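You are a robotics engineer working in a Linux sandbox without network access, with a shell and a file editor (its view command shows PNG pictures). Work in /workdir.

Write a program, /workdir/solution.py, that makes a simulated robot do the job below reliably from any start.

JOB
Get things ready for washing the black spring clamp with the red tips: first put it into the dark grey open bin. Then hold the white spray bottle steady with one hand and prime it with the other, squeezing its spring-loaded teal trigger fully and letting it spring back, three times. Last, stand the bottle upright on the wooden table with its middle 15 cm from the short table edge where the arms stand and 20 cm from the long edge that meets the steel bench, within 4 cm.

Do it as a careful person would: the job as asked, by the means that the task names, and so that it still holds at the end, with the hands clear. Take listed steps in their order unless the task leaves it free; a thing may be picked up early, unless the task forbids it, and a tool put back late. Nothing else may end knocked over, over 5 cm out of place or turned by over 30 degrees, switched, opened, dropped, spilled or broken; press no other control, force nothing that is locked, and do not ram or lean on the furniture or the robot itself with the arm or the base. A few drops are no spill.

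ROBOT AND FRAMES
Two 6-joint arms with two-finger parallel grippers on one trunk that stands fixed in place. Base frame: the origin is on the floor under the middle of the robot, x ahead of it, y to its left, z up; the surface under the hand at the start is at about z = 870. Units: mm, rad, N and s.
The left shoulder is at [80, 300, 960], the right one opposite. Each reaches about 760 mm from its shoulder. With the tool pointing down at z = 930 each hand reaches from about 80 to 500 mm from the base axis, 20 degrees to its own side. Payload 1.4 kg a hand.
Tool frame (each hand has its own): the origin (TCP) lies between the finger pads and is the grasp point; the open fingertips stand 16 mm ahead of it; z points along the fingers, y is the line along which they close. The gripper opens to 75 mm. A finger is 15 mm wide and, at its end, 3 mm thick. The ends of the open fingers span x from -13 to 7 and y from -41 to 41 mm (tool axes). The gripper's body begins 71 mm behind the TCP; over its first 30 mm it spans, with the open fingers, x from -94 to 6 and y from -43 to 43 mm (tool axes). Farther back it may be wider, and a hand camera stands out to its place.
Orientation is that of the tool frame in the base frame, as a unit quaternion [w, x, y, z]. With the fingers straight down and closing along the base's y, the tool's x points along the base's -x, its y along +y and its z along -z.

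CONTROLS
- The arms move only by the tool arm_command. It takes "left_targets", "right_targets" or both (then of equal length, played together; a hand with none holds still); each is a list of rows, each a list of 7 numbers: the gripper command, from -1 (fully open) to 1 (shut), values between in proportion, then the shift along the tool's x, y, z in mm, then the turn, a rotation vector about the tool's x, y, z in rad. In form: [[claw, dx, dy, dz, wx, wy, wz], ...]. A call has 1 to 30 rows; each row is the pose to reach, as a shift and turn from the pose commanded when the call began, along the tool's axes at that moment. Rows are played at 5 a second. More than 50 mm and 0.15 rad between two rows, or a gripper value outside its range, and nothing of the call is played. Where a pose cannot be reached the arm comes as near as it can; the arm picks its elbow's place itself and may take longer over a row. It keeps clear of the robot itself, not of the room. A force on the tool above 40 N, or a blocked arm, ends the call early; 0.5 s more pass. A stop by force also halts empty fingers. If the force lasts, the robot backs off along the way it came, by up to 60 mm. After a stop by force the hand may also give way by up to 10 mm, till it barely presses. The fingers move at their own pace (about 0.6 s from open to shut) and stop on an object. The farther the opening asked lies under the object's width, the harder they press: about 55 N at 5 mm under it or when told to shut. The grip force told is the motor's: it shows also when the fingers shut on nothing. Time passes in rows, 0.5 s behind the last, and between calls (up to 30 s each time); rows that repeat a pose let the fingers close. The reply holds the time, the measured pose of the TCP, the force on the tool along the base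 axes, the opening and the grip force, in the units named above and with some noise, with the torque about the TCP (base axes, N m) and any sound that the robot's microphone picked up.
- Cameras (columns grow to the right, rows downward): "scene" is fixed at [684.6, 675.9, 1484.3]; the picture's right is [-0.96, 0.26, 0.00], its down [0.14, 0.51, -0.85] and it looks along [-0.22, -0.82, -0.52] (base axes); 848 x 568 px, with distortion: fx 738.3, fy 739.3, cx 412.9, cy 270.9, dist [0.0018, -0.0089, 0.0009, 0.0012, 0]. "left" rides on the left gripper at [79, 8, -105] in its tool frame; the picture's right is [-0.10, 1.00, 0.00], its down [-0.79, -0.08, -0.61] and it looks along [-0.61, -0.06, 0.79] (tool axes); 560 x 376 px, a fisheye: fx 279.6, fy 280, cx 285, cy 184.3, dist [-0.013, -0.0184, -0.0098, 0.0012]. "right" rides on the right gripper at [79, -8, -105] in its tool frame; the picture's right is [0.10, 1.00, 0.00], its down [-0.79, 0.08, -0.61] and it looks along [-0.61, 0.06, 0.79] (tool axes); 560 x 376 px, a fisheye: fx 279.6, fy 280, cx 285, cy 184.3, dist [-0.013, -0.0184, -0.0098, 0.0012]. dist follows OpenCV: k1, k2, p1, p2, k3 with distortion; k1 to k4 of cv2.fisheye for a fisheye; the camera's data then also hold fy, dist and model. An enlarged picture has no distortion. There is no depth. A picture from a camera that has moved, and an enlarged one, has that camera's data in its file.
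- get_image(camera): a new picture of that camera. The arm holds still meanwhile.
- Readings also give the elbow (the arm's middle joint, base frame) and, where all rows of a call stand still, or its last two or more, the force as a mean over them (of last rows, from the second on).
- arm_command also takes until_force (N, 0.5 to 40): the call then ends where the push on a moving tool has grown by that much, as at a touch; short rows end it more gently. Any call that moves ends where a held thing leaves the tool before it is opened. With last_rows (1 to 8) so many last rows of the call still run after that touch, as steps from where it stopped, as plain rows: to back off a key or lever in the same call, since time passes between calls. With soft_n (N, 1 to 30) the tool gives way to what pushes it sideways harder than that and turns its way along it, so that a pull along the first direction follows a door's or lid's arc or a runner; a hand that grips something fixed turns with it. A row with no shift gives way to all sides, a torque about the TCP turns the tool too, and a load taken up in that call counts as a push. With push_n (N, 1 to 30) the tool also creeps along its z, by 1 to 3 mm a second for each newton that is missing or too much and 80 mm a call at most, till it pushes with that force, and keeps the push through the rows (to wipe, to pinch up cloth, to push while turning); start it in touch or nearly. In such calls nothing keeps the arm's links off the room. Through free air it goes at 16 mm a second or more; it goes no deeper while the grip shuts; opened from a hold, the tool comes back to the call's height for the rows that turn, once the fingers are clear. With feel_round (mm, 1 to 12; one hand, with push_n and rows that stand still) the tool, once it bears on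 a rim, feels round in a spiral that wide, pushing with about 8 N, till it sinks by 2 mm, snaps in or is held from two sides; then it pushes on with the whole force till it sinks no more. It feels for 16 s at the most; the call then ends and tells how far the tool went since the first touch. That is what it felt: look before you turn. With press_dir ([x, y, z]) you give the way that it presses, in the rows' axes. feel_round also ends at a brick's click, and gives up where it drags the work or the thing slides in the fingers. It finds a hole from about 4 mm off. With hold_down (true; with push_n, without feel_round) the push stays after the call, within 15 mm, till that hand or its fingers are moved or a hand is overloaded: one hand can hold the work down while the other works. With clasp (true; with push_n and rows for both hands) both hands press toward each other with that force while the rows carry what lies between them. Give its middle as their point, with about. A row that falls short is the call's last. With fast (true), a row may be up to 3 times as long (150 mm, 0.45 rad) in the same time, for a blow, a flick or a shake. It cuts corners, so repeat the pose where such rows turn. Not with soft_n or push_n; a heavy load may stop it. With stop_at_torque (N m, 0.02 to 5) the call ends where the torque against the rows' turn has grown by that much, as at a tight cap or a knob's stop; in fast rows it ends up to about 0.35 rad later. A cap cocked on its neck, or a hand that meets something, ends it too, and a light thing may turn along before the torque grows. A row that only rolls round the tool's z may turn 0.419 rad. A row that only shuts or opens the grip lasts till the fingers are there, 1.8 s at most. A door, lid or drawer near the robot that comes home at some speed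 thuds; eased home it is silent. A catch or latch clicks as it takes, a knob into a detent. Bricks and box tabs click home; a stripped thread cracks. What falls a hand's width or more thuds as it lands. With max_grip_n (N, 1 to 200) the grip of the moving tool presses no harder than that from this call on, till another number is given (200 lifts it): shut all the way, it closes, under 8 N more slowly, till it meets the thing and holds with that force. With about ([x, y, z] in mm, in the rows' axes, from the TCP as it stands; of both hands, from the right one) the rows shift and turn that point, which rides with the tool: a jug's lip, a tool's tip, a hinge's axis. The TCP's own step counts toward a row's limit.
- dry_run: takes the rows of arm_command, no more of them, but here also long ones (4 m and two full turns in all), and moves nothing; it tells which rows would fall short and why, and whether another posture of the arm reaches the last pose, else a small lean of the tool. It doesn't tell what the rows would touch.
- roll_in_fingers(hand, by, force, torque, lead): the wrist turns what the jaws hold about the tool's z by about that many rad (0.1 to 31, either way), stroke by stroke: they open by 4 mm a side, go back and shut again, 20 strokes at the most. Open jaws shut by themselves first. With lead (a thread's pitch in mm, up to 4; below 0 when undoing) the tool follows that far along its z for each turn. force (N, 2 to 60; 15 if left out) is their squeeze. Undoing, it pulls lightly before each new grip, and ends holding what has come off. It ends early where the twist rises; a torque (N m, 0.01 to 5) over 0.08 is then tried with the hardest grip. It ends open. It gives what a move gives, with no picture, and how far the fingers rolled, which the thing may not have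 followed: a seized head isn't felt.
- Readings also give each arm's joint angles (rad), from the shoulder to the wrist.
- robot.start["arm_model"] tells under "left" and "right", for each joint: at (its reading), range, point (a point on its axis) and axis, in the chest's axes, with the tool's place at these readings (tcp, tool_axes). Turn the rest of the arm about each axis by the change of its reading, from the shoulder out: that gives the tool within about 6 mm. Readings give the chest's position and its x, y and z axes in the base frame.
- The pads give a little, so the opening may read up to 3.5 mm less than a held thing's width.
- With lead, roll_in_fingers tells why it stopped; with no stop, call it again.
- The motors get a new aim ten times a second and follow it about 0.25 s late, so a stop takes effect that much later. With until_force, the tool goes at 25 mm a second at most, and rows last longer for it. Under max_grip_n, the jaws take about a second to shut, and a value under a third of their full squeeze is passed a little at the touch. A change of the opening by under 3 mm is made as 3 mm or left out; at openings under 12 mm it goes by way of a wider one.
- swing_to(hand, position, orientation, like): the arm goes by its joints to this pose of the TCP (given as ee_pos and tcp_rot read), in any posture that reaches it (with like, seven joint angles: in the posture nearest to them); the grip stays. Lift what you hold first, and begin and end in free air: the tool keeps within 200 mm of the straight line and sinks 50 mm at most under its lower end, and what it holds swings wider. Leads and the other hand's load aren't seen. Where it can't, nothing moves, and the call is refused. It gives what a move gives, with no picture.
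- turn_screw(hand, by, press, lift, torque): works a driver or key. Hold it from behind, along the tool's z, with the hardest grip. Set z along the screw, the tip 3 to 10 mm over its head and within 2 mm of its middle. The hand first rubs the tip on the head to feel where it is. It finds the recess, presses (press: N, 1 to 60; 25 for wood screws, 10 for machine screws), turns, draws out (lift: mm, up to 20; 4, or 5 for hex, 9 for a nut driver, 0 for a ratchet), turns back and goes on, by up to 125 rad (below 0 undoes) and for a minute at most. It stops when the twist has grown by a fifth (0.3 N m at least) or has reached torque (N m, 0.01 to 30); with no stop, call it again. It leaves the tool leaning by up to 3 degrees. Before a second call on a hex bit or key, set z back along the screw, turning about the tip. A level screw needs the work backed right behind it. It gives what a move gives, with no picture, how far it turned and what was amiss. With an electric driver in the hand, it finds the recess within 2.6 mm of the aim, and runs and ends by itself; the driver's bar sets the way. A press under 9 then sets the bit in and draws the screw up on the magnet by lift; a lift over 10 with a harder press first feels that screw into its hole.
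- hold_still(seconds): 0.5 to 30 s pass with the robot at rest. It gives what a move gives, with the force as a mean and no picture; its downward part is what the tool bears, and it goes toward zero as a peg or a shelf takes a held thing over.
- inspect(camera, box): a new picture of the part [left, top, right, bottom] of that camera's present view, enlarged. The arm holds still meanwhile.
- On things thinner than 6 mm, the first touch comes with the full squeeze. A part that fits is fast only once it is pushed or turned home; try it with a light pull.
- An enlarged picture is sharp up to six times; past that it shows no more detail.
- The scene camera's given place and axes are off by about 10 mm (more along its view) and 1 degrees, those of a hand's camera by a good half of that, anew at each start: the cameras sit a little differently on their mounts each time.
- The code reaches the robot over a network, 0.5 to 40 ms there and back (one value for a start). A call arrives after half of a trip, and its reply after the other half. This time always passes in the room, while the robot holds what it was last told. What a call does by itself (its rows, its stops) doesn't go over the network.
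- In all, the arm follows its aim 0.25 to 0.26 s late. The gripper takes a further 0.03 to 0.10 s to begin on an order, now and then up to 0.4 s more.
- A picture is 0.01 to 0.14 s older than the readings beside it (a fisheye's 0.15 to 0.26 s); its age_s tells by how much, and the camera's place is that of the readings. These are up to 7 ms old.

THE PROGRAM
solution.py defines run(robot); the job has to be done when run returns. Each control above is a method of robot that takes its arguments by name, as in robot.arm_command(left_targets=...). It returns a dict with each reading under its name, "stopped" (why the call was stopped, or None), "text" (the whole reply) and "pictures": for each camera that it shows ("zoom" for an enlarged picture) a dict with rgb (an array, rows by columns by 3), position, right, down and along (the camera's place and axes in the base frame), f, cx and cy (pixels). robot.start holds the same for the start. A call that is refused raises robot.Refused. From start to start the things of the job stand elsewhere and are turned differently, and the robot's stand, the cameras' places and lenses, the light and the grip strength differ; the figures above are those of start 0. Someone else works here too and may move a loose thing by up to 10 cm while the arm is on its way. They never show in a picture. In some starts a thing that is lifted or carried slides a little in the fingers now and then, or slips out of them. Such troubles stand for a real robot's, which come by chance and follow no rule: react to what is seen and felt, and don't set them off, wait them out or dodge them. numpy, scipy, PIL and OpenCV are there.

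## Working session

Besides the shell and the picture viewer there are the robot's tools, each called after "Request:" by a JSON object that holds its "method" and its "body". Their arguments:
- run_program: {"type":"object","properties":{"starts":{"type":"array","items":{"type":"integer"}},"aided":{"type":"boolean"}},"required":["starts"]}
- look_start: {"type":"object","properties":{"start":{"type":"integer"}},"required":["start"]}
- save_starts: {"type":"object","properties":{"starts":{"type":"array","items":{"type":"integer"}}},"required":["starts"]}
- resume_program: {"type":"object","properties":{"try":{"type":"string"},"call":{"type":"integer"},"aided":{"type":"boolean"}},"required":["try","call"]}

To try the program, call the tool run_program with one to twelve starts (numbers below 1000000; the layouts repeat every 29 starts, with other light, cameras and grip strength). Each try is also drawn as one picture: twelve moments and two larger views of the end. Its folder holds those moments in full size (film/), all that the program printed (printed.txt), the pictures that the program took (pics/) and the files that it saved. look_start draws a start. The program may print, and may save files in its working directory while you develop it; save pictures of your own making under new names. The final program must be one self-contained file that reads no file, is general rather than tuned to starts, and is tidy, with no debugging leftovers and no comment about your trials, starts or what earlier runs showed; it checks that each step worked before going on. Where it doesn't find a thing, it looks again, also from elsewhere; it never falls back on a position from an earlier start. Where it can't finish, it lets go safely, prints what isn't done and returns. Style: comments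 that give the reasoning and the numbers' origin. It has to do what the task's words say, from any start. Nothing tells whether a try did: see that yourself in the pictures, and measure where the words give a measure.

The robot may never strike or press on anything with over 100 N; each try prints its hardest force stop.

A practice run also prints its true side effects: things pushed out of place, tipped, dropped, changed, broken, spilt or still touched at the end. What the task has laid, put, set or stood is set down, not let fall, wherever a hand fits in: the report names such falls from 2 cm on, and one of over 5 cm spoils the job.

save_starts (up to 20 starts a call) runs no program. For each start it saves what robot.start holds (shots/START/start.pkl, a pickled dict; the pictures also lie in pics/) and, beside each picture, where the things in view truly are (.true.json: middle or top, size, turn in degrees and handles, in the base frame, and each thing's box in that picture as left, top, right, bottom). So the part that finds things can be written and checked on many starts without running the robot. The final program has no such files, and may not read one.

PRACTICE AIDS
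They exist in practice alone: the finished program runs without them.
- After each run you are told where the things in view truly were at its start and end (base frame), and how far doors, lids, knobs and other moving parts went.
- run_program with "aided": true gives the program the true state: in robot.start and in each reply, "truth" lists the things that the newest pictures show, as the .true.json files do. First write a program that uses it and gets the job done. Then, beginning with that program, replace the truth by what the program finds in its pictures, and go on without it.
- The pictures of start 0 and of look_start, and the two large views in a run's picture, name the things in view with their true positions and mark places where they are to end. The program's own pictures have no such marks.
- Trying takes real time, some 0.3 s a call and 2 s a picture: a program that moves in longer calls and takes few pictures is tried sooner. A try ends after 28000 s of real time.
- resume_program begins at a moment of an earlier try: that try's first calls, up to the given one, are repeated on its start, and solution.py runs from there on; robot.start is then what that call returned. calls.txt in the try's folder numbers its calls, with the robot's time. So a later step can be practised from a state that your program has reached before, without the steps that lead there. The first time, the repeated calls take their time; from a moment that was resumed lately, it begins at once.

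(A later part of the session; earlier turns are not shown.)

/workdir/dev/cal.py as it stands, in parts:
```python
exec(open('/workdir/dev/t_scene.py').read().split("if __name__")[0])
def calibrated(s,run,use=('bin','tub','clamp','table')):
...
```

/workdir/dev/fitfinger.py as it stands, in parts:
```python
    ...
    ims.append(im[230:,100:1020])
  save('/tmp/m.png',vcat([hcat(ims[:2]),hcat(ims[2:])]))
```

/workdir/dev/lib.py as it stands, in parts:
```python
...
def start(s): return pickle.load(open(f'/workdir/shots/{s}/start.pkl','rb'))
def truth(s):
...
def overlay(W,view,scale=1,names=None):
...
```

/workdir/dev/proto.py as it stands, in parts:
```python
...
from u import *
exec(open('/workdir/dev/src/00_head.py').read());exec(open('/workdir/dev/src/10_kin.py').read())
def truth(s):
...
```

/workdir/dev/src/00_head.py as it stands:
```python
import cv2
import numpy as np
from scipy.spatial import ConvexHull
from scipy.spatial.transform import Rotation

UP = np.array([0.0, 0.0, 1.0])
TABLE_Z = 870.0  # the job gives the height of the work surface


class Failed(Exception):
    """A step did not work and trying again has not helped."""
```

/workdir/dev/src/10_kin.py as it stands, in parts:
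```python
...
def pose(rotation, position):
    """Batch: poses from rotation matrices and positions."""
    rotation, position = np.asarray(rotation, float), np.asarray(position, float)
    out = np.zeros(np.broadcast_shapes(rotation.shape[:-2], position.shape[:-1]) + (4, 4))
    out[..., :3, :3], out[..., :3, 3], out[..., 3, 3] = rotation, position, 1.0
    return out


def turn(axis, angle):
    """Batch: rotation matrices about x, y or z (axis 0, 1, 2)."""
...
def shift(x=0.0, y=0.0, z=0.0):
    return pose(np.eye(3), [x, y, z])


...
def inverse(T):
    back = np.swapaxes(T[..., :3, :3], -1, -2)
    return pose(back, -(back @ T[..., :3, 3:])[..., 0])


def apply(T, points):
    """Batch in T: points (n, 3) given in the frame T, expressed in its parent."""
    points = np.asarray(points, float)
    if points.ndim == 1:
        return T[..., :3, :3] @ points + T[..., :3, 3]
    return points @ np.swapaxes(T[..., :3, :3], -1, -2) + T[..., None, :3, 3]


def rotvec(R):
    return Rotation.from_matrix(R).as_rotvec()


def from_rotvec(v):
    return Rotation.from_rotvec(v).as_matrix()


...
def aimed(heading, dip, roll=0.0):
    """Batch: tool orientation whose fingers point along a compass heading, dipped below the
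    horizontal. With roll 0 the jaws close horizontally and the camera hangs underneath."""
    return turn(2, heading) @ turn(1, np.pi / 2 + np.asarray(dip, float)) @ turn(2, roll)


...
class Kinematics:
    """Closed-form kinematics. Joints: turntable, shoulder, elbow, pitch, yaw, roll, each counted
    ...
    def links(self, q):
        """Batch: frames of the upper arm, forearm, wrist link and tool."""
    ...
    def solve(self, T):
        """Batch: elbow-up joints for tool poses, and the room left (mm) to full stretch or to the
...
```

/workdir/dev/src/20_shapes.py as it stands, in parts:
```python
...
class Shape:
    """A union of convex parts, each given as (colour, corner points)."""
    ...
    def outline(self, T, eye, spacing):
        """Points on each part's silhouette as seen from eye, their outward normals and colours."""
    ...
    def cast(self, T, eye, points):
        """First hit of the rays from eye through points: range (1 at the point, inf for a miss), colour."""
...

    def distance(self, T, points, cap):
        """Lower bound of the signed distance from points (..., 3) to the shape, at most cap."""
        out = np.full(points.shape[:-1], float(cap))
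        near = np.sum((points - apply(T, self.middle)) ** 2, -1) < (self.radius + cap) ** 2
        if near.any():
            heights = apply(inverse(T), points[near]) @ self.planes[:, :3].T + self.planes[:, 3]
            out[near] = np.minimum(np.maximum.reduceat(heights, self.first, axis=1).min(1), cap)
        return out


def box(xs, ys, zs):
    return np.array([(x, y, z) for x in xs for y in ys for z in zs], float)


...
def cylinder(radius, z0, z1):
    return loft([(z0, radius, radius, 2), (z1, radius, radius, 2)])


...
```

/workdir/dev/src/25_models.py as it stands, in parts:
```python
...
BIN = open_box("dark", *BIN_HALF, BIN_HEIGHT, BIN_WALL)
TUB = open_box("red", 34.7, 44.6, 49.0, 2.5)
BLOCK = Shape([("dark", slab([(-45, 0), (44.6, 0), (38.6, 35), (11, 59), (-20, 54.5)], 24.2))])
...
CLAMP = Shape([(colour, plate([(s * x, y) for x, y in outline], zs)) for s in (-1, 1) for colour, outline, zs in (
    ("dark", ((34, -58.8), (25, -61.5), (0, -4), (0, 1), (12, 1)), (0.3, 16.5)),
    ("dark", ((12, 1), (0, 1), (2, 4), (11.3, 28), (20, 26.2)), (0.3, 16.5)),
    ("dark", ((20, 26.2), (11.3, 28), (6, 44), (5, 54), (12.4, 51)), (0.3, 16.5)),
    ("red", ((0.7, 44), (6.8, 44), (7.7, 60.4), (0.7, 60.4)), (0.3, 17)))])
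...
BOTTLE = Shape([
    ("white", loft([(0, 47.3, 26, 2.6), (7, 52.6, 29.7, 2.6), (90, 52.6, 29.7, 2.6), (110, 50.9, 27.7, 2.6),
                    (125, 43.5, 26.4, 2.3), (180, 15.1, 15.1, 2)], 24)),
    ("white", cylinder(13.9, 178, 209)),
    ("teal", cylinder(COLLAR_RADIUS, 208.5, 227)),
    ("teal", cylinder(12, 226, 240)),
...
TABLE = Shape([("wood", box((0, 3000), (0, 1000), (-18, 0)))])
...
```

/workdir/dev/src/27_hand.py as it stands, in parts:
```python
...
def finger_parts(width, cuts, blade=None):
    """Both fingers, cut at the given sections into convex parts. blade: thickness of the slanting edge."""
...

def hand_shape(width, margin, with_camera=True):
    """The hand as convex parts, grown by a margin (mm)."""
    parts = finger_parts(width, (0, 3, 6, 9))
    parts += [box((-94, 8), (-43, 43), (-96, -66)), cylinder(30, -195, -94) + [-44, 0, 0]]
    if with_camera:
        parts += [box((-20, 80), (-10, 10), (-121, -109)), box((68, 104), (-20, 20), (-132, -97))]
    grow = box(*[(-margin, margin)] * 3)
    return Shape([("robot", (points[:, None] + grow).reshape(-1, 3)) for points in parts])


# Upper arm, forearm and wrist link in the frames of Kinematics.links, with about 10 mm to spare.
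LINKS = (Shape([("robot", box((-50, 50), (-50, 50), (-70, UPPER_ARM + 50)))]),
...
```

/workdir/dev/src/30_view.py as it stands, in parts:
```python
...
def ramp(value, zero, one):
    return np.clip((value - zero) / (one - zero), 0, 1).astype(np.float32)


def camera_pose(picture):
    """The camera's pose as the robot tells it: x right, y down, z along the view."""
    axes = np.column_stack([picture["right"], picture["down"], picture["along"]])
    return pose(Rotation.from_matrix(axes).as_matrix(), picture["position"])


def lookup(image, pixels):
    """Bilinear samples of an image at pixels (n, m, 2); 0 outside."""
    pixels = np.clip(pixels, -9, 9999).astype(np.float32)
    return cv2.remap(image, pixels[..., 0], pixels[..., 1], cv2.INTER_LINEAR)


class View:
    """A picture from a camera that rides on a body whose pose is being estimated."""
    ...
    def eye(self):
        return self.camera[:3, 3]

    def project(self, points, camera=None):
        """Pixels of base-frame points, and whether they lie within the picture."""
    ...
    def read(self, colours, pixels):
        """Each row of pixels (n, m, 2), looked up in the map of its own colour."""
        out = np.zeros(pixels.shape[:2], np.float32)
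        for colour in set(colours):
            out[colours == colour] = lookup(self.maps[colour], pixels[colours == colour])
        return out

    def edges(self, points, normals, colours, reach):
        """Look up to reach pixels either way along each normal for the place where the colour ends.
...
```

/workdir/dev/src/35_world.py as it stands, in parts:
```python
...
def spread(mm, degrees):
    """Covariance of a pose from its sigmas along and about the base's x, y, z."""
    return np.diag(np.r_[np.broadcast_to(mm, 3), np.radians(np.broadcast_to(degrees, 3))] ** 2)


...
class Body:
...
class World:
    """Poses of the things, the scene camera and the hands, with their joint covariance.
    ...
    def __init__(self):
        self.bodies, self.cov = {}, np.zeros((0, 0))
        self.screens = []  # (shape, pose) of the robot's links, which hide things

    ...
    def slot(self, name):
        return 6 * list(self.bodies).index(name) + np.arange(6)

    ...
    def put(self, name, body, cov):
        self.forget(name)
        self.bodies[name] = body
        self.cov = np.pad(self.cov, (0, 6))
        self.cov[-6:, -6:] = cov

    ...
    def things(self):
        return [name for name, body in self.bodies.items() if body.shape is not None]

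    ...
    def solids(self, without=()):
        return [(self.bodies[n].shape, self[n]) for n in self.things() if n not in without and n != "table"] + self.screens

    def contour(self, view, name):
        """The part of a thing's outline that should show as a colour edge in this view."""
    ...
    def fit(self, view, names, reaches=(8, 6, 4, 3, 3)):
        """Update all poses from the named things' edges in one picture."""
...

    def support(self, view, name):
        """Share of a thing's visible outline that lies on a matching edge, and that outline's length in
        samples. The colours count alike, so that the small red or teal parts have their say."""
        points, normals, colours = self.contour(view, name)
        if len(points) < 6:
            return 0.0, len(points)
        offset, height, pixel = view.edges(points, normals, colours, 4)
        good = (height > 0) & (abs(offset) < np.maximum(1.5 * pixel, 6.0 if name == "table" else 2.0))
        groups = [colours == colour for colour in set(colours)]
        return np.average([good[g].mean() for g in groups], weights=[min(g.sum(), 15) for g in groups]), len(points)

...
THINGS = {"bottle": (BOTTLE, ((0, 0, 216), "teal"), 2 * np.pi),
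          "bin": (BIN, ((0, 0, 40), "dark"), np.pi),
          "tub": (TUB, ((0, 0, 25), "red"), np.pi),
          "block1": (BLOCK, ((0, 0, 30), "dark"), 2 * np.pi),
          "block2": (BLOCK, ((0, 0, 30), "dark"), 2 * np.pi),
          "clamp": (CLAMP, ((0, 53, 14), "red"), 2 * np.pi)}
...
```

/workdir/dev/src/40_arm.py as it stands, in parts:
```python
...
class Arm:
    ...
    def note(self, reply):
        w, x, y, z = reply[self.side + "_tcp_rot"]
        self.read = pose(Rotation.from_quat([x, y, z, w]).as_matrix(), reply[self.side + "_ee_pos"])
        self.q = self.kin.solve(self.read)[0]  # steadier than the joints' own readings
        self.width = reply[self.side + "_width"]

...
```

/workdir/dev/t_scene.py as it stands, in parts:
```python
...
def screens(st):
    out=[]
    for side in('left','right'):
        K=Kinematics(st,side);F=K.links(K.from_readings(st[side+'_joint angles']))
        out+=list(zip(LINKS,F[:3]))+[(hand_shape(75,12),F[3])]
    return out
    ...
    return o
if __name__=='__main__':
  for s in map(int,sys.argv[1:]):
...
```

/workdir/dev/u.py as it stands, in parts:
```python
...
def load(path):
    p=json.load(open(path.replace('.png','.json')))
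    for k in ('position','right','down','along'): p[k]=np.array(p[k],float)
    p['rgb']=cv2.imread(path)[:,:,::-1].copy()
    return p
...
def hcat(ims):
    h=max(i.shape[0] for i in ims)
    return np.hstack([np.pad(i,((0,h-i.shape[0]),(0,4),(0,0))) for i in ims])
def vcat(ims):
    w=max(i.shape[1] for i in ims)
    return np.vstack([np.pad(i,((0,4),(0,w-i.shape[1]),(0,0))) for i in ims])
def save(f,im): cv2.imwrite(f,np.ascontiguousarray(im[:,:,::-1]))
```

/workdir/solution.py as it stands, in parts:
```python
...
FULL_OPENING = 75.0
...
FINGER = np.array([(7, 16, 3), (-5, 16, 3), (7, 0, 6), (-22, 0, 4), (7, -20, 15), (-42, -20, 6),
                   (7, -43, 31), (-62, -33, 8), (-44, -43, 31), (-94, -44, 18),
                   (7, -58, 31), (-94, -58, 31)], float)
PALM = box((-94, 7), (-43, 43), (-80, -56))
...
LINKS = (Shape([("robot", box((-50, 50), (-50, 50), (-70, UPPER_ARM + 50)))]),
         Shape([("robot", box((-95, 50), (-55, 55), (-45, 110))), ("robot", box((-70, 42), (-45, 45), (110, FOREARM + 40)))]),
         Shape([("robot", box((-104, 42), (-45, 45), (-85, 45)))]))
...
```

```bash
cd /workdir; export OMP_NUM_THREADS=1; python - <<'E'
p='/workdir/dev/src/35_world.py';s=open(p).read()
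s=s.replace('''        self.screens = []  # (shape, pose) of the robot's links, which hide things''','''        self.screens = []  # (shape, body) of the robot's parts, which hide things''')
s=s.replace('''        return [(self.bodies[n].shape, self[n]) for n in self.things() if n not in without and n != "table"] + self.screens
''','''        things = [(self.bodies[n].shape, self[n]) for n in self.things() if n not in without and n != "table"]
        return things + [(shape, body.T) for shape, body in self.screens]
''')
s=s.replace('''    def support(self''','''    def align(self, view, names, degrees):
        """Turn a hand's camera, by up to so many degrees, till the outlines of the named things lie
        roughly on their colours. This brings them within the reach of fit."""
        parts = [self.contour(view, name) for name in names]
        parts = [[column[::1 + len(part[0]) // 50] for column in part] for part in parts if len(part[0]) > 10]
        if not parts:
            return
        points, normals, colours = (np.concatenate(column) for column in zip(*parts))
        pixel = np.linalg.norm(points - view.eye, axis=1, keepdims=True) / view.f
        maps = {colour: cv2.GaussianBlur(view.maps[colour], (0, 0), 2.0) for colour in set(colours)}
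        swings = np.radians(np.arange(-degrees, degrees + 0.1, 0.75))
        turns = box(swings, swings, np.radians(np.linspace(-degrees, degrees, 7)))
        camera, score = view.camera, -0.1 * np.sum(turns ** 2, 1) / np.radians(degrees) ** 2 * len(points) * 0.3
        for sign in (1, -1):
            local = apply(inverse(camera), points - sign * 4 * pixel * normals) @ from_rotvec(turns)
            pixels, seen = view.project(local, np.eye(4))
            for colour in maps:
                score += sign * np.sum((lookup(maps[colour], pixels[:, colours == colour]) - 0.5) * seen[:, colours == colour], 1)
        view.carrier.T = camera @ pose(from_rotvec(turns[score.argmax()]), (0, 0, 0)) @ inverse(view.mount)

    def support(self''')
open(p,'w').write(s)
p='/workdir/dev/t_scene.py';s=open(p).read()
s=s.replace("out+=list(zip(LINKS,F[:3]))+[(hand_shape(75,12),F[3])]","out+=list(zip(LINKS,map(Body,F[:3])))+[(hand_shape(75,12),Body(F[3]))]")
open(p,'w').write(s)
E
cat > dev/src/37_mount.py <<'E'


def true_mount(picture, mount):
    """Where a hand's camera really sits, from the open fingers' outline in its picture, and the share of
    that outline which was found. The told place is off by about 5 mm, too much for the trigger."""
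    camera = Body(mount)
    view = View(picture, camera, np.eye(4))
    fingers = Shape([("robot", part) for part in finger_parts(FULL_OPENING, range(len(FINGER)), blade=3)])
    # The fingers' own grey, from spots that lie on them wherever the camera sits.
    spots = [(x, side * y, z) for side in (-1, 1) for x, y, z in ((3, 52, -45), (3, 50, -35), (3, 54, -50), (0, 45, -30))]
    grey = np.median(lookup(view.rgb, view.project(np.array(spots, float))[0][None])[0], axis=0)
    r, g, b = np.moveaxis(view.rgb, -1, 0)
    warmer = (r - b) / (r + b + 10) - (grey[0] - grey[2]) / (grey[0] + grey[2] + 10)
    view.maps["robot"] = ramp(g / grey[1], 2.1, 1.4) * ramp(warmer, 0.24, 0.12)
    prior, moved = np.linalg.inv(spread((5, 3.5, 5), 0.5)), np.zeros(6)
    for reach in (26, 22, 18, 14, 10, 8, 6, 4, 3, 3):
        points, normals, colours = fingers.outline(np.eye(4), view.eye, 1.5)
        keep = np.isinf(fingers.cast(np.eye(4), view.eye, points + 1.2 * normals)[0])
        keep &= np.where(points[:, 0] > -10, points[:, 2] > -60, points[:, 2] > -30)  # the rest is hidden
        points, normals = points[keep], normals[keep]
        offset, height, _ = view.edges(points, normals, colours[keep], reach)
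        J = -np.c_[normals, np.cross(points - view.eye, normals)]
        weight = 0.6 * height / (1 + (offset / max(0.5, 0.16 * reach)) ** 2) ** 1.5
        step = np.linalg.solve(prior + J.T @ (weight[:, None] * J), J.T @ (weight * offset) - prior @ moved)
        moved += step
        camera.T = pose(from_rotvec(step[3:]) @ camera.T[:3, :3], camera.T[:3, 3] + step[:3])
    return camera.T, np.mean((height > 0) & (abs(offset) < 0.7))
E
cat > dev/t_hand.py <<'E'
exec(open('/workdir/dev/t_scene.py').read().split("if __name__")[0])
def tool(st,side):
    q=st[side+'_tcp_rot'];return pose(Rotation.from_quat([q[1],q[2],q[3],q[0]]).as_matrix(),st[side+'_ee_pos'])
def d6(A,B):
    return (B[:3,3]-A[:3,3]).round(1),np.degrees(rotvec(A[:3,:3].T@B[:3,:3])).round(1)
def handview(W,side,p,read,mount,w,deg=6):
    W.put(side,Body(read),spread(8,3));W.screens=[(hand_shape(w,2,False),W.bodies[side])]
    v=View(p,W.bodies[side],mount);t=time.time();names=[n for n in W.things() if n!='table']
    W.align(v,names,deg);W.fit(v,names,(12,9,6,4,3,3))
    print(side,*d6(read,W[side]),'sd',np.sqrt(np.diag(W.cov)[W.slot(side)][:3]).round(1),' '.join('%s %.0f/%d'%(n[:2],100*W.support(v,n)[0],W.support(v,n)[1]) for n in names),'%.1fs'%(time.time()-t))
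    return v
if __name__=='__main__':
  ims=[]
  for s in(10,9):
    st=start(s);D=pickle.load(open(f'/workdir/runs/009_start{s}/data.pkl','rb'))[2];M={}
    W=World()
    for n,T in truth(s).items(): W.put(n,Body(T,THINGS[n][0] if n in THINGS else TABLE),spread(.3,.2))
    for tag,side,p,T,q,w,_,_ in D:
        if side=='scene' or tag in('w50','w25','w0','survey2','survey3'):continue
        if tag in('start','survey','survey1','w75'):
            m0=inverse(T)@camera_pose(p);m,sh=true_mount(p,m0);print(tag,side,'mount',*d6(m0,m),round(sh,2))
            if tag=='start':M[side]=m;continue
        print(s,tag,end=' ');v=handview(W,side,p,T,M[side],w);ims.append(overlay(W,v,.85))
  save('/tmp/m.png',vcat([hcat(ims[i:i+4]) for i in range(0,len(ims),4)]))
E
python dev/t_hand.py
```

```text
start left mount [1.2 3.3 2.4] [0.1 0.3 0.1] 0.93
start right mount [-4.4 -1.  11.1] [0.  0.1 0.3] 0.91
survey left mount [1.2 3.2 2.2] [0.3 0.3 0.1] 0.83
10 survey left [-2.   2.5 -4.2] [0.8 2.4 0.3] sd [0.6 0.6 0.8] cl 82/137 bi 97/418 bo 69/151 bl 97/134 bl 100/50 tu 75/175 0.3s
survey1 right mount [-5.  -0.8 11.5] [0.2 0.  0.4] 0.89
10 survey1 right [-1.  -2.4 -1.2] [-0.7  4.1  0.7] sd [1.2 1.3 2. ] cl 100/15 bi 91/214 bo 0/0 bl 93/28 bl 100/56 tu 100/54 0.2s
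w75 right mount [-4.7 -1.  11.3] [0.1 0.  0.4] 0.89
10 w75 right [-3.5 -1.3 -9.5] [-0.6  4.   1.1] sd [0.9 1.  1.1] cl 100/28 bi 100/113 bo 73/235 bl 0/0 bl 81/16 tu 93/69 0.2s
10 hover left [-2.1  2.4 -4.1] [0.8 2.4 0.3] sd [0.6 0.6 0.7] cl 90/136 bi 97/418 bo 71/151 bl 96/134 bl 100/52 tu 79/174 0.3s
10 hover2 left [ -5.3  -0.5 -12.7] [0.2 2.6 1.1] sd [0.4 0.3 0.3] cl 2/184 bi 0/0 bo 44/88 bl 97/33 bl 100/139 tu 76/287 0.2s
10 bin left [ 1.6  4.2 -9.8] [0.9 2.6 0.6] sd [0.5 0.8 0.4] cl 2/190 bi 78/161 bo 64/105 bl 0/0 bl 98/58 tu 96/222 0.2s
10 side left [ 3.8  1.2 -2.6] [ 1.1  2.1 -1.2] sd [2.9 4.5 5. ] cl 0/0 bi 0/0 bo 71/278 bl 0/0 bl 0/0 tu 0/0 0.1s
start left mount [ 0.7 -4.8 -5.9] [-0.1 -0.1  0.3] 0.91
start right mount [-4.  -2.9  5.2] [-0.2 -0.3 -0.3] 0.88
survey left mount [ 0.6 -4.6 -5.1] [-0.1 -0.1  0.3] 0.81
9 survey left [-1.6  0.2  1.8] [ 0.5 -2.4 -0.3] sd [0.5 0.6 0.7] cl 92/119 bi 97/330 bo 71/182 bl 100/108 bl 100/46 tu 96/135 0.3s
survey1 right mount [-4.5 -2.8  5.6] [ 0.  -0.3 -0.1] 0.8
9 survey1 right [-0.7 -1.6 -4.1] [ 0.8  1.7 -2.7] sd [1.2 1.1 1.6] cl 44/18 bi 86/122 bo 89/27 bl 83/42 bl 90/39 tu 0/0 0.2s
w75 right mount [-4.3 -2.8  5.4] [-0.  -0.3 -0.1] 0.86
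9 w75 right [-1.   1.6 -8.3] [ 0.6  2.  -2.7] sd [1.3 1.2 1.6] cl 100/8 bi 98/151 bo 100/78 bl 0/0 bl 93/15 tu 97/96 0.2s
9 hover left [-1.4  0.2  1.9] [ 0.5 -2.4 -0.3] sd [0.5 0.6 0.7] cl 90/120 bi 95/333 bo 74/175 bl 99/109 bl 100/46 tu 94/121 0.3s
9 hover2 left [-4.7 -1.4  1.2] [ 0.5 -2.3 -0. ] sd [0.3 0.3 0.3] cl 91/176 bi 99/158 bo 48/158 bl 97/29 bl 99/135 tu 96/164 0.3s
9 bin left [-1.6 -2.   3.1] [ 0.2 -2.   0.2] sd [0.7 0.8 0.4] cl 99/94 bi 99/136 bo 53/91 bl 0/0 bl 97/30 tu 96/166 0.2s
9 side left [-6.   2.7  5.3] [ 1.3 -1.5  2.3] sd [4.3 6.1 6.3] cl 0/0 bi 0/0 bo 58/200 bl 0/0 bl 0/0 tu 0/0 0.1s
```

View /tmp/m.png

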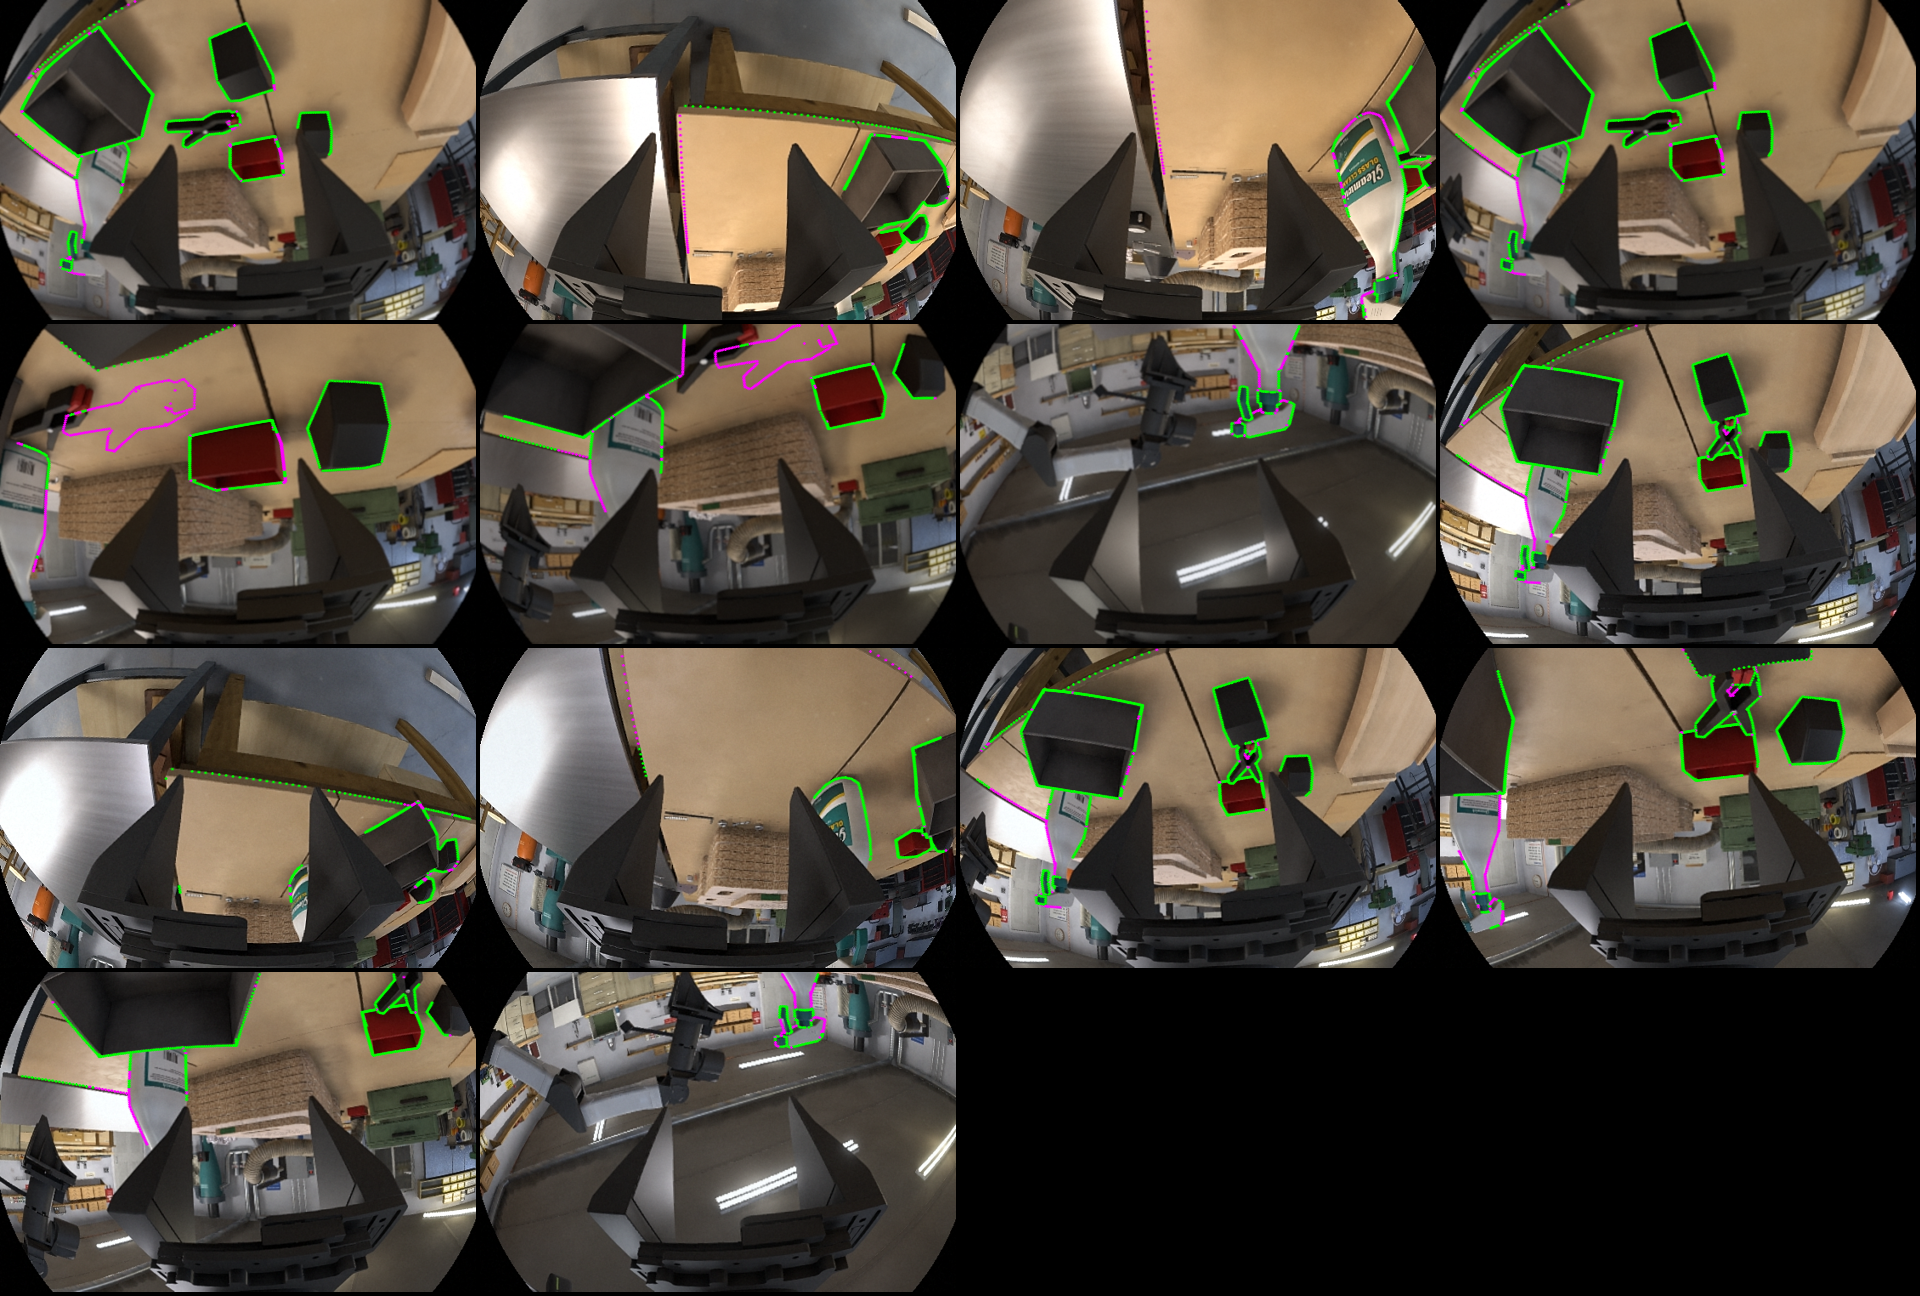

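```bash
cd /workdir; export OMP_NUM_THREADS=1
cat > /tmp/a.py <<'E'
exec(open('/workdir/dev/t_hand.py').read().split("if __name__")[0])
ims=[]
for s in(10,9):
    st=start(s);D=pickle.load(open(f'/workdir/runs/009_start{s}/data.pkl','rb'))[2];M={};W=World();H={}
    for n,T in truth(s).items():
        if n!='clamp':W.put(n,Body(T,THINGS[n][0] if n in THINGS else TABLE),spread(.3,.2))
    for tag,side,p,T,q,w,_,_ in D:
        if tag=='start':M[side]=true_mount(p,inverse(T)@camera_pose(p))[0]
        if tag in('side','w75'):handview(W,side,p,T,M[side],w);H[side]=(W[side],q)
    p=D[-1][2];cam=Body(camera_pose(p));W.put('scene',cam,spread(10,1));v=View(p,cam,np.eye(4));W.screens=[]
    W.align(v,['bin','bottle','tub','block1'],2);W.fit(v,['bin','bottle','tub','block1','block2'],(12,9,6,4,3,3))
    k=3;im=cv2.resize((255*(p['rgb']/255)**.6).astype(np.uint8),None,fx=k,fy=k,interpolation=cv2.INTER_CUBIC)
    for side,(T,q) in H.items():
        im2=im.copy();K=Kinematics(st,side)
        for sh,U in[(hand_shape(75,0),T)]+[(LINKS[2],K.links(q)[2])]:
          for c in sh.corners:
            uv=(v.project(apply(U,c))[0]+.5)*k;cv2.polylines(im2,[cv2.convexHull(uv.astype(np.int32))],True,(255,0,0),1,cv2.LINE_AA)
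        c=(v.project(apply(T,[[-20,0,-110.]]))[0][0]*k).astype(int)+400;ims.append(np.pad(im2,((400,400),(400,400),(0,0)))[c[1]-330:c[1]+330,c[0]-400:c[0]+400])
save('/tmp/m.png',vcat([hcat(ims[:2]),hcat(ims[2:])]))
E
python /tmp/a.py
```

```text
Traceback (most recent call last):
  File "/tmp/a.py", line 1, in <module>
    exec(open('/workdir/dev/t_hand.py').read().split("if __name__")[0])
    ~~~~^^^^^^^^^^^^^^^^^^^^^^^^^^^^^^^^^^^^^^^^^^^^^^^^^^^^^^^^^^^^^^^
  File "<string>", line 1
    exec(open('/workdir/dev/t_scene.py').read().split("
                                                      ^
SyntaxError: unterminated string literal (detected at line 1)
```

View /tmp/m.png

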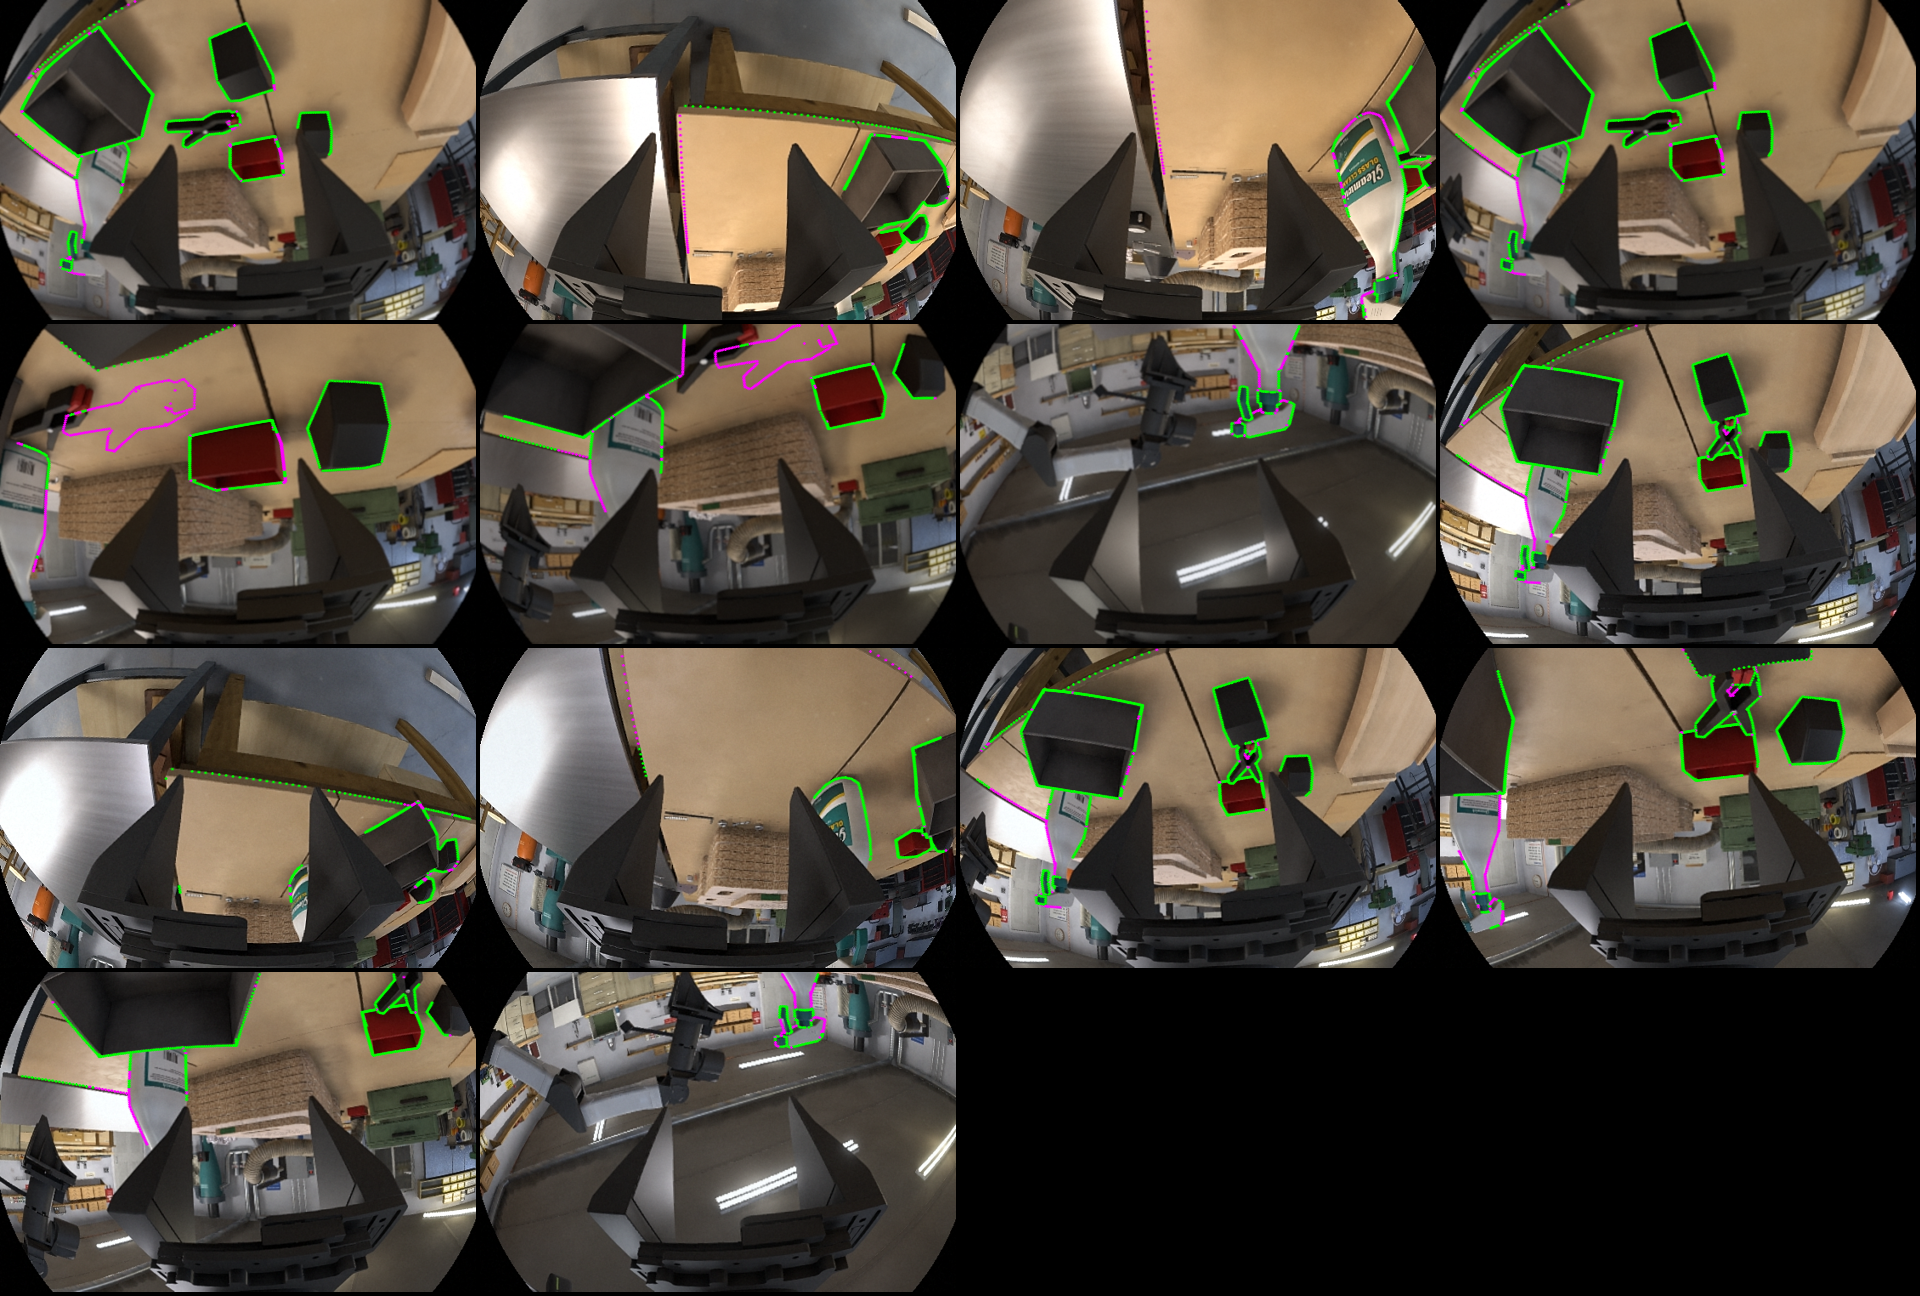

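```bash
cd /workdir; export OMP_NUM_THREADS=1; rm /tmp/m.png; sed -i '1s/.*/exec(open("\/workdir\/dev\/t_hand.py").read().rsplit("if __name__",1)[0])/' /tmp/a.py; python /tmp/a.py
```

```text
right [-3.2 -1.  -9.3] [-0.6  4.1  1.1] sd [0.9 1.  1.1] bi 88/128 bo 76/233 bl 0/0 bl 81/16 tu 93/70 0.2s
left [ 3.4  1.1 -2.9] [ 1.1  2.1 -1.1] sd [3.  4.6 5. ] bi 0/0 bo 70/277 bl 0/0 bl 0/0 tu 0/0 0.1s
right [-1.1  1.6 -8. ] [ 0.7  2.  -2.8] sd [1.4 1.2 1.7] bi 92/160 bo 100/78 bl 0/0 bl 93/15 tu 94/100 0.2s
left [-5.7  2.9  5. ] [ 1.3 -1.6  2.3] sd [4.3 6.1 6.3] bi 0/0 bo 61/200 bl 0/0 bl 0/0 tu 0/0 0.1s
```

View /tmp/m.png

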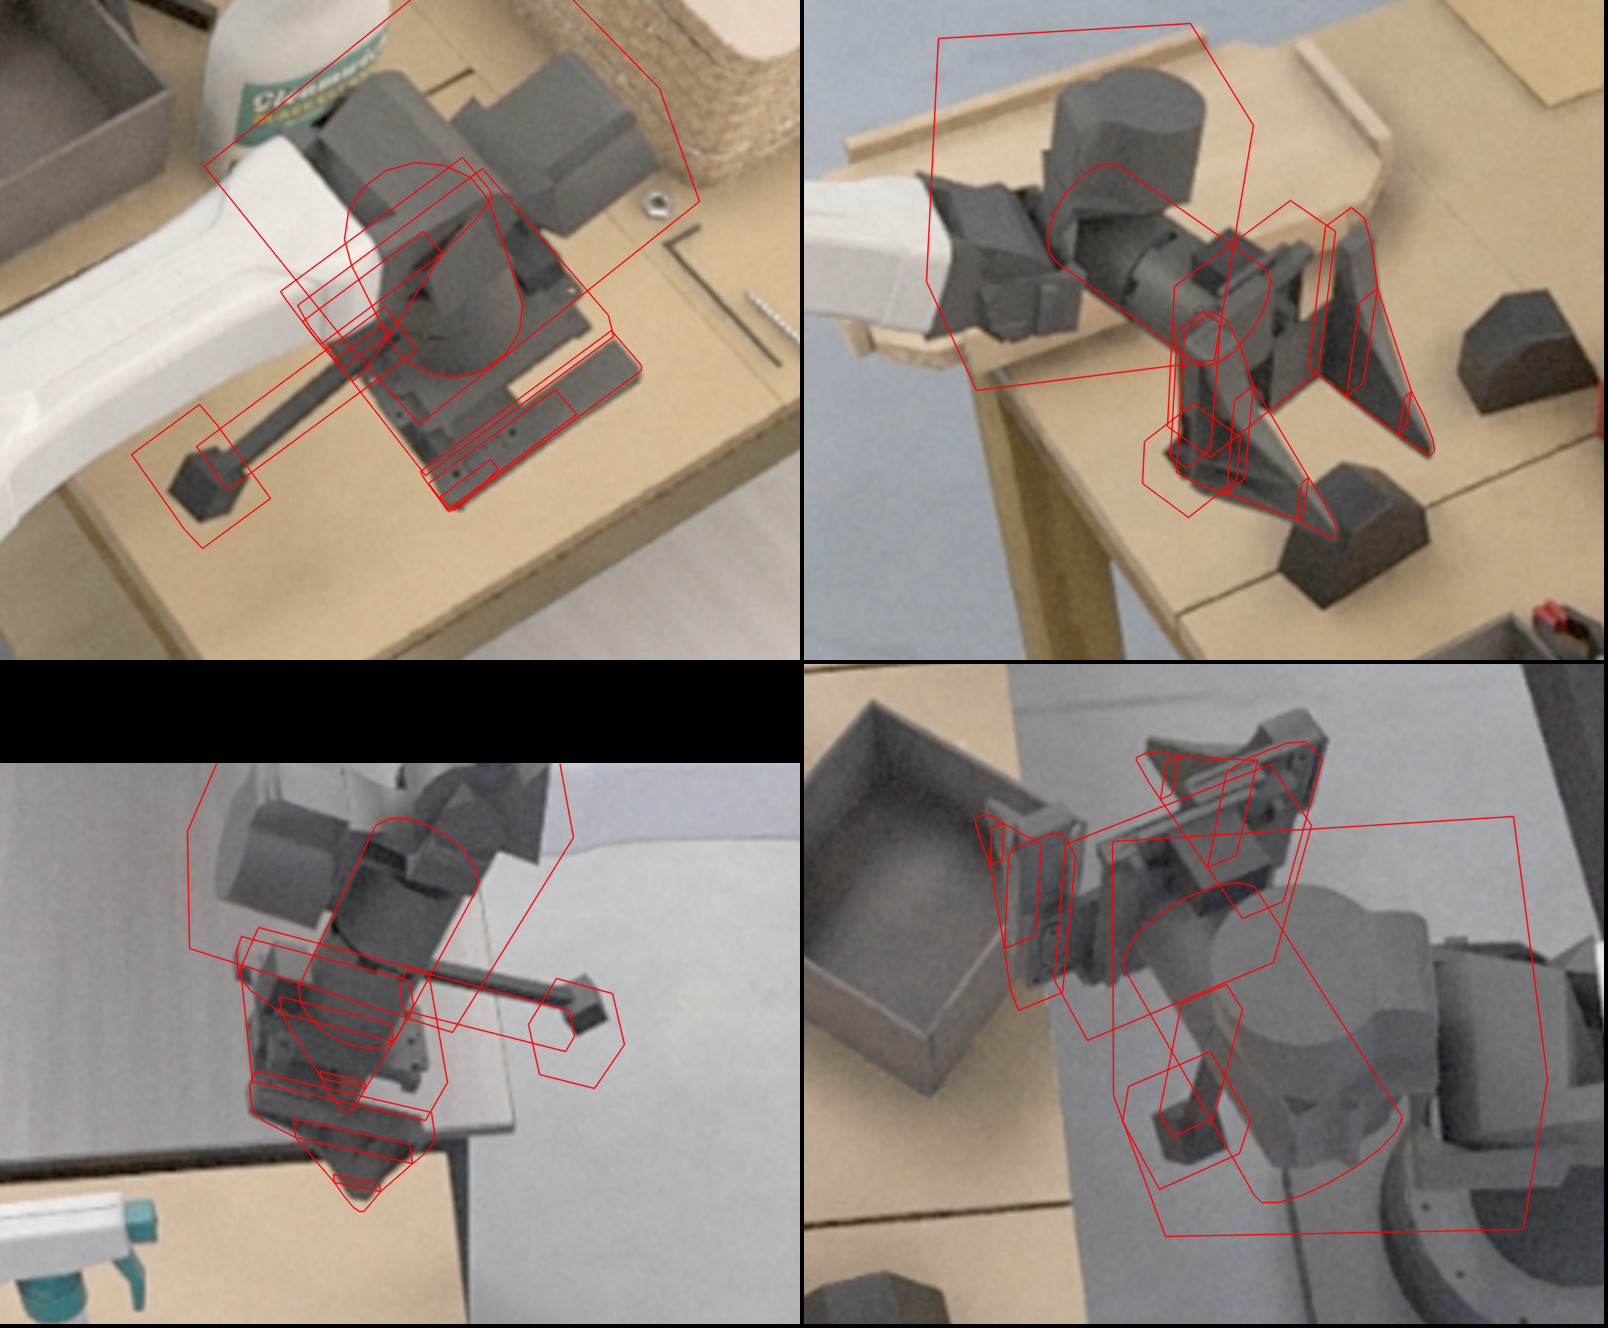

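```bash
cd /workdir; export OMP_NUM_THREADS=1; python - <<'E'
p='/workdir/dev/src/27_hand.py';s=open(p).read()
a=s.index('def hand_shape');b=s.index('# Upper arm')
s=s[:a]+'''PALM = [box((-94, 8), (-43, 43), (-96, -66)), box((-94, -70), (-16, 16), (-122, -96)),
        cylinder(30, -195, -94) + [-44, 0, 0]]
# The camera is a cube of about 22 mm that stands on edge at the end of a stalk.
CAMERA = [box((-20, 80), (-9, 9), (-123, -108)),
          box(*[(-12, 12), (-17, 17), (-12, 12)]) @ turn(1, -0.66).T + [86, 0, -115]]


def hand_shape(width, margin, with_camera=True):
    """The hand as convex parts, grown by a margin (mm)."""
    parts = finger_parts(width, (0, 3, 6, 9)) + PALM + (CAMERA if with_camera else [])
    grow = box(*[(-margin, margin)] * 3)
    return Shape([("robot", (points[:, None] + grow).reshape(-1, 3)) for points in parts])


'''+s[b:]
open(p,'w').write(s)
p='/workdir/dev/src/00_head.py';s=open(p).read()
s=s.replace("from scipy.spatial import","from scipy.ndimage import distance_transform_edt\nfrom scipy.spatial import")
open(p,'w').write(s)
p='/workdir/dev/src/20_shapes.py';s=open(p).read()
s=s.replace('''    def distance(self''','''    def cloud(self, spacing):
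        """Points along the edges, one to a cell of the given size."""
        a, b = self.edges[:, :3], self.edges[:, 3:6]
        points = np.vstack([a] + [np.linspace(p, q, int(2 * np.linalg.norm(q - p) / spacing) + 2) for p, q in zip(a, b)])
        return points[np.unique(np.floor(points / spacing), axis=0, return_index=True)[1]]

    def distance(self''')
open(p,'w').write(s)
E
cat > dev/src/45_room.py <<'E'


# ---------------------------------------------------------------- keeping clear
FAR = 40.0  # clearances are not told apart beyond this


class Field:
    """Signed distance to a union of convex parts, up to FAR, looked up in a 2 mm grid."""

    def __init__(self, parts):
        corners = np.vstack(parts)
        self.origin = corners.min(0) - FAR - 2
        axes = [np.arange(a, b + FAR + 4, 2.0) for a, b in zip(self.origin, corners.max(0))]
        solid = np.zeros([len(axis) for axis in axes], bool)
        for part in parts:
            ranges = [np.flatnonzero((axis > a - 1) & (axis < b + 1)) for axis, a, b in zip(axes, part.min(0), part.max(0))]
            cells = np.stack(np.meshgrid(*[axis[r] for axis, r in zip(axes, ranges)], indexing="ij"), -1)
            planes = np.unique(ConvexHull(part).equations.round(5), axis=0)
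            solid[np.ix_(*ranges)] |= np.max(cells @ planes[:, :3].T + planes[:, 3], -1) < 0.8
        distance = distance_transform_edt(~solid) - distance_transform_edt(solid)
        self.grid = np.minimum(2 * distance, FAR).astype(np.float32)

    def __call__(self, x, y, z):
        cells = [np.clip((v - o) * 0.5 + 0.5, 0, n - 1).astype(np.intp)
                 for v, o, n in zip((x, y, z), self.origin.tolist(), self.grid.shape)]
        return self.grid[tuple(cells)]


class HandRoom:
    """Distance from a hand to points."""

    def __init__(self):
        self.finger, self.body = Field(finger_parts(0, (0, 3, 6, 9))[3:]), Field(PALM + CAMERA)

    def __call__(self, T, width, points):
        """Batch in T (n, 4, 4): the least distance from the hand at that opening to the points."""
        out = np.full(len(T), FAR)
        for i in range(0, len(T), 200):
            part = T[i:i + 200]
            # Nothing of the hand is farther than 150 mm from this point of it.
            middles = apply(part, np.array([0.0, 0.0, -90.0]))
            near = np.all((points > middles.min(0) - 150 - FAR) & (points < middles.max(0) + 150 + FAR), axis=1)
            if near.any():
                back = inverse(part).astype(np.float32)
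                x, y, z = np.moveaxis(back[:, :3, :3] @ points[near].T.astype(np.float32) + back[:, :3, 3:], 1, 0)
                out[i:i + 200] = np.minimum(self.finger(x, abs(y) - float(width) / 2, z), self.body(x, y, z)).min(1)
        return out


def minimise(cost, ranges, tries=1500, seed=None):
    """Random search that closes in on its best finds. cost takes one array per (low, high) range.
    A seed is an earlier answer to start from. Gives the best values and their cost."""
    random = np.random.default_rng(0)
    low, high = np.array(ranges, float).T
    x = random.uniform(low, high, (tries, len(low)))
    if seed is not None:
        x[0] = np.clip(seed, low, high)
    c = cost(*x.T)
    for width, count in zip(0.16 * 0.68 ** np.arange(8), (24, 20, 16, 12, 8, 6, 4, 3)):
        best = np.argsort(c)[:count]
        new = x[random.choice(best, 200)] + random.normal(0, width, (200, len(low))) * (high - low)
        new = np.clip(new, low, high)
        x, c = np.vstack([x[best], new]), np.r_[c[best], cost(*new.T)]
    return x[c.argmin()], c.min()


def short_of(value, wanted):
    return np.maximum(wanted - value, 0)
E
cat > /tmp/a.py <<'E'
exec(open('/workdir/dev/lib.py').read())
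t=time.time();H=HandRoom();print(time.time()-t)
def hold(dip,u=0,z=254): return pose(aimed(np.pi,dip),[u,0,z])@shift(5,0,-5)
bc=BOTTLE.cloud(3);head=bc[(bc[:,2]>227)&((bc[:,0]<-17)|(bc[:,2]>236))&(bc[:,0]<31)|(bc[:,2]>247)];body=bc[bc[:,2]<181]
for dr in(-10,0,10,20,30,40):
    R=hold(np.radians(dr));c=apply(R,hand_shape(22,0).cloud(3));o=f'dipR {dr} own {H(R[None],60,bc)[0]:.0f}:'
    for dl in(-15,0,10):
      for z,y in((198,6),(204,6),(204,0),(210,6)):
        L=pose(aimed(np.pi/2,np.radians(dl)),[15.3,-y,z])
        o+=f' {min(H(L[None],75,c)[0],H((shift(-5)@L)[None],52,c)[0]):3.0f}'
      o+=' |'
    print(o)
for nm,P in(('head',head),('body',body)):
  o=nm+'          :'
  for dl in(-15,0,10):
      for z,y in((198,6),(204,6),(204,0),(210,6)):
        L=pose(aimed(np.pi/2,np.radians(dl)),[15.3,-y,z]);o+=f' {min(H(L[None],75,P)[0],H((shift(-5)@L)[None],52,P)[0]):3.0f}'
      o+=' |'
  print(o)
t=time.time();H(np.tile(R,(1000,1,1)),50,bc[:500]);print(time.time()-t,[len(s.cloud(6)) for s in(BIN,TUB,BLOCK,CLAMP,BOTTLE)])
E
python /tmp/a.py
```

```text
0.29108405113220215
dipR -10 own 16:  -2  -6  -6  -6 |  -6  -6  -8  -6 |  -7  -7  -6  -8 |
dipR 0 own 14:   8   5   2  -2 |  -3  -6  -7  -6 |  -8  -7  -8  -7 |
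dipR 10 own 12:  18  14  10   8 |   4   2  -4  -4 |  -6  -8  -8  -7 |
dipR 20 own 12:  23  18  16  13 |  10   6   2   3 |  -4  -4 -10  -6 |
dipR 30 own 16:  23  19  16  14 |  14  12   6  10 |  -3  -4  -9  -4 |
dipR 40 own 18:  23  20  19  16 |  19  16  12  13 |   2  -2  -8  -3 |
head          :  11   7   4   2 |   5   2  -4  -2 |   2  -3  -4  -4 |
body          :  11  16  15  22 |  12  18  18  24 |  12  17  18  23 |
0.0024976730346679688 [376, 132, 132, 232, 1300]
```

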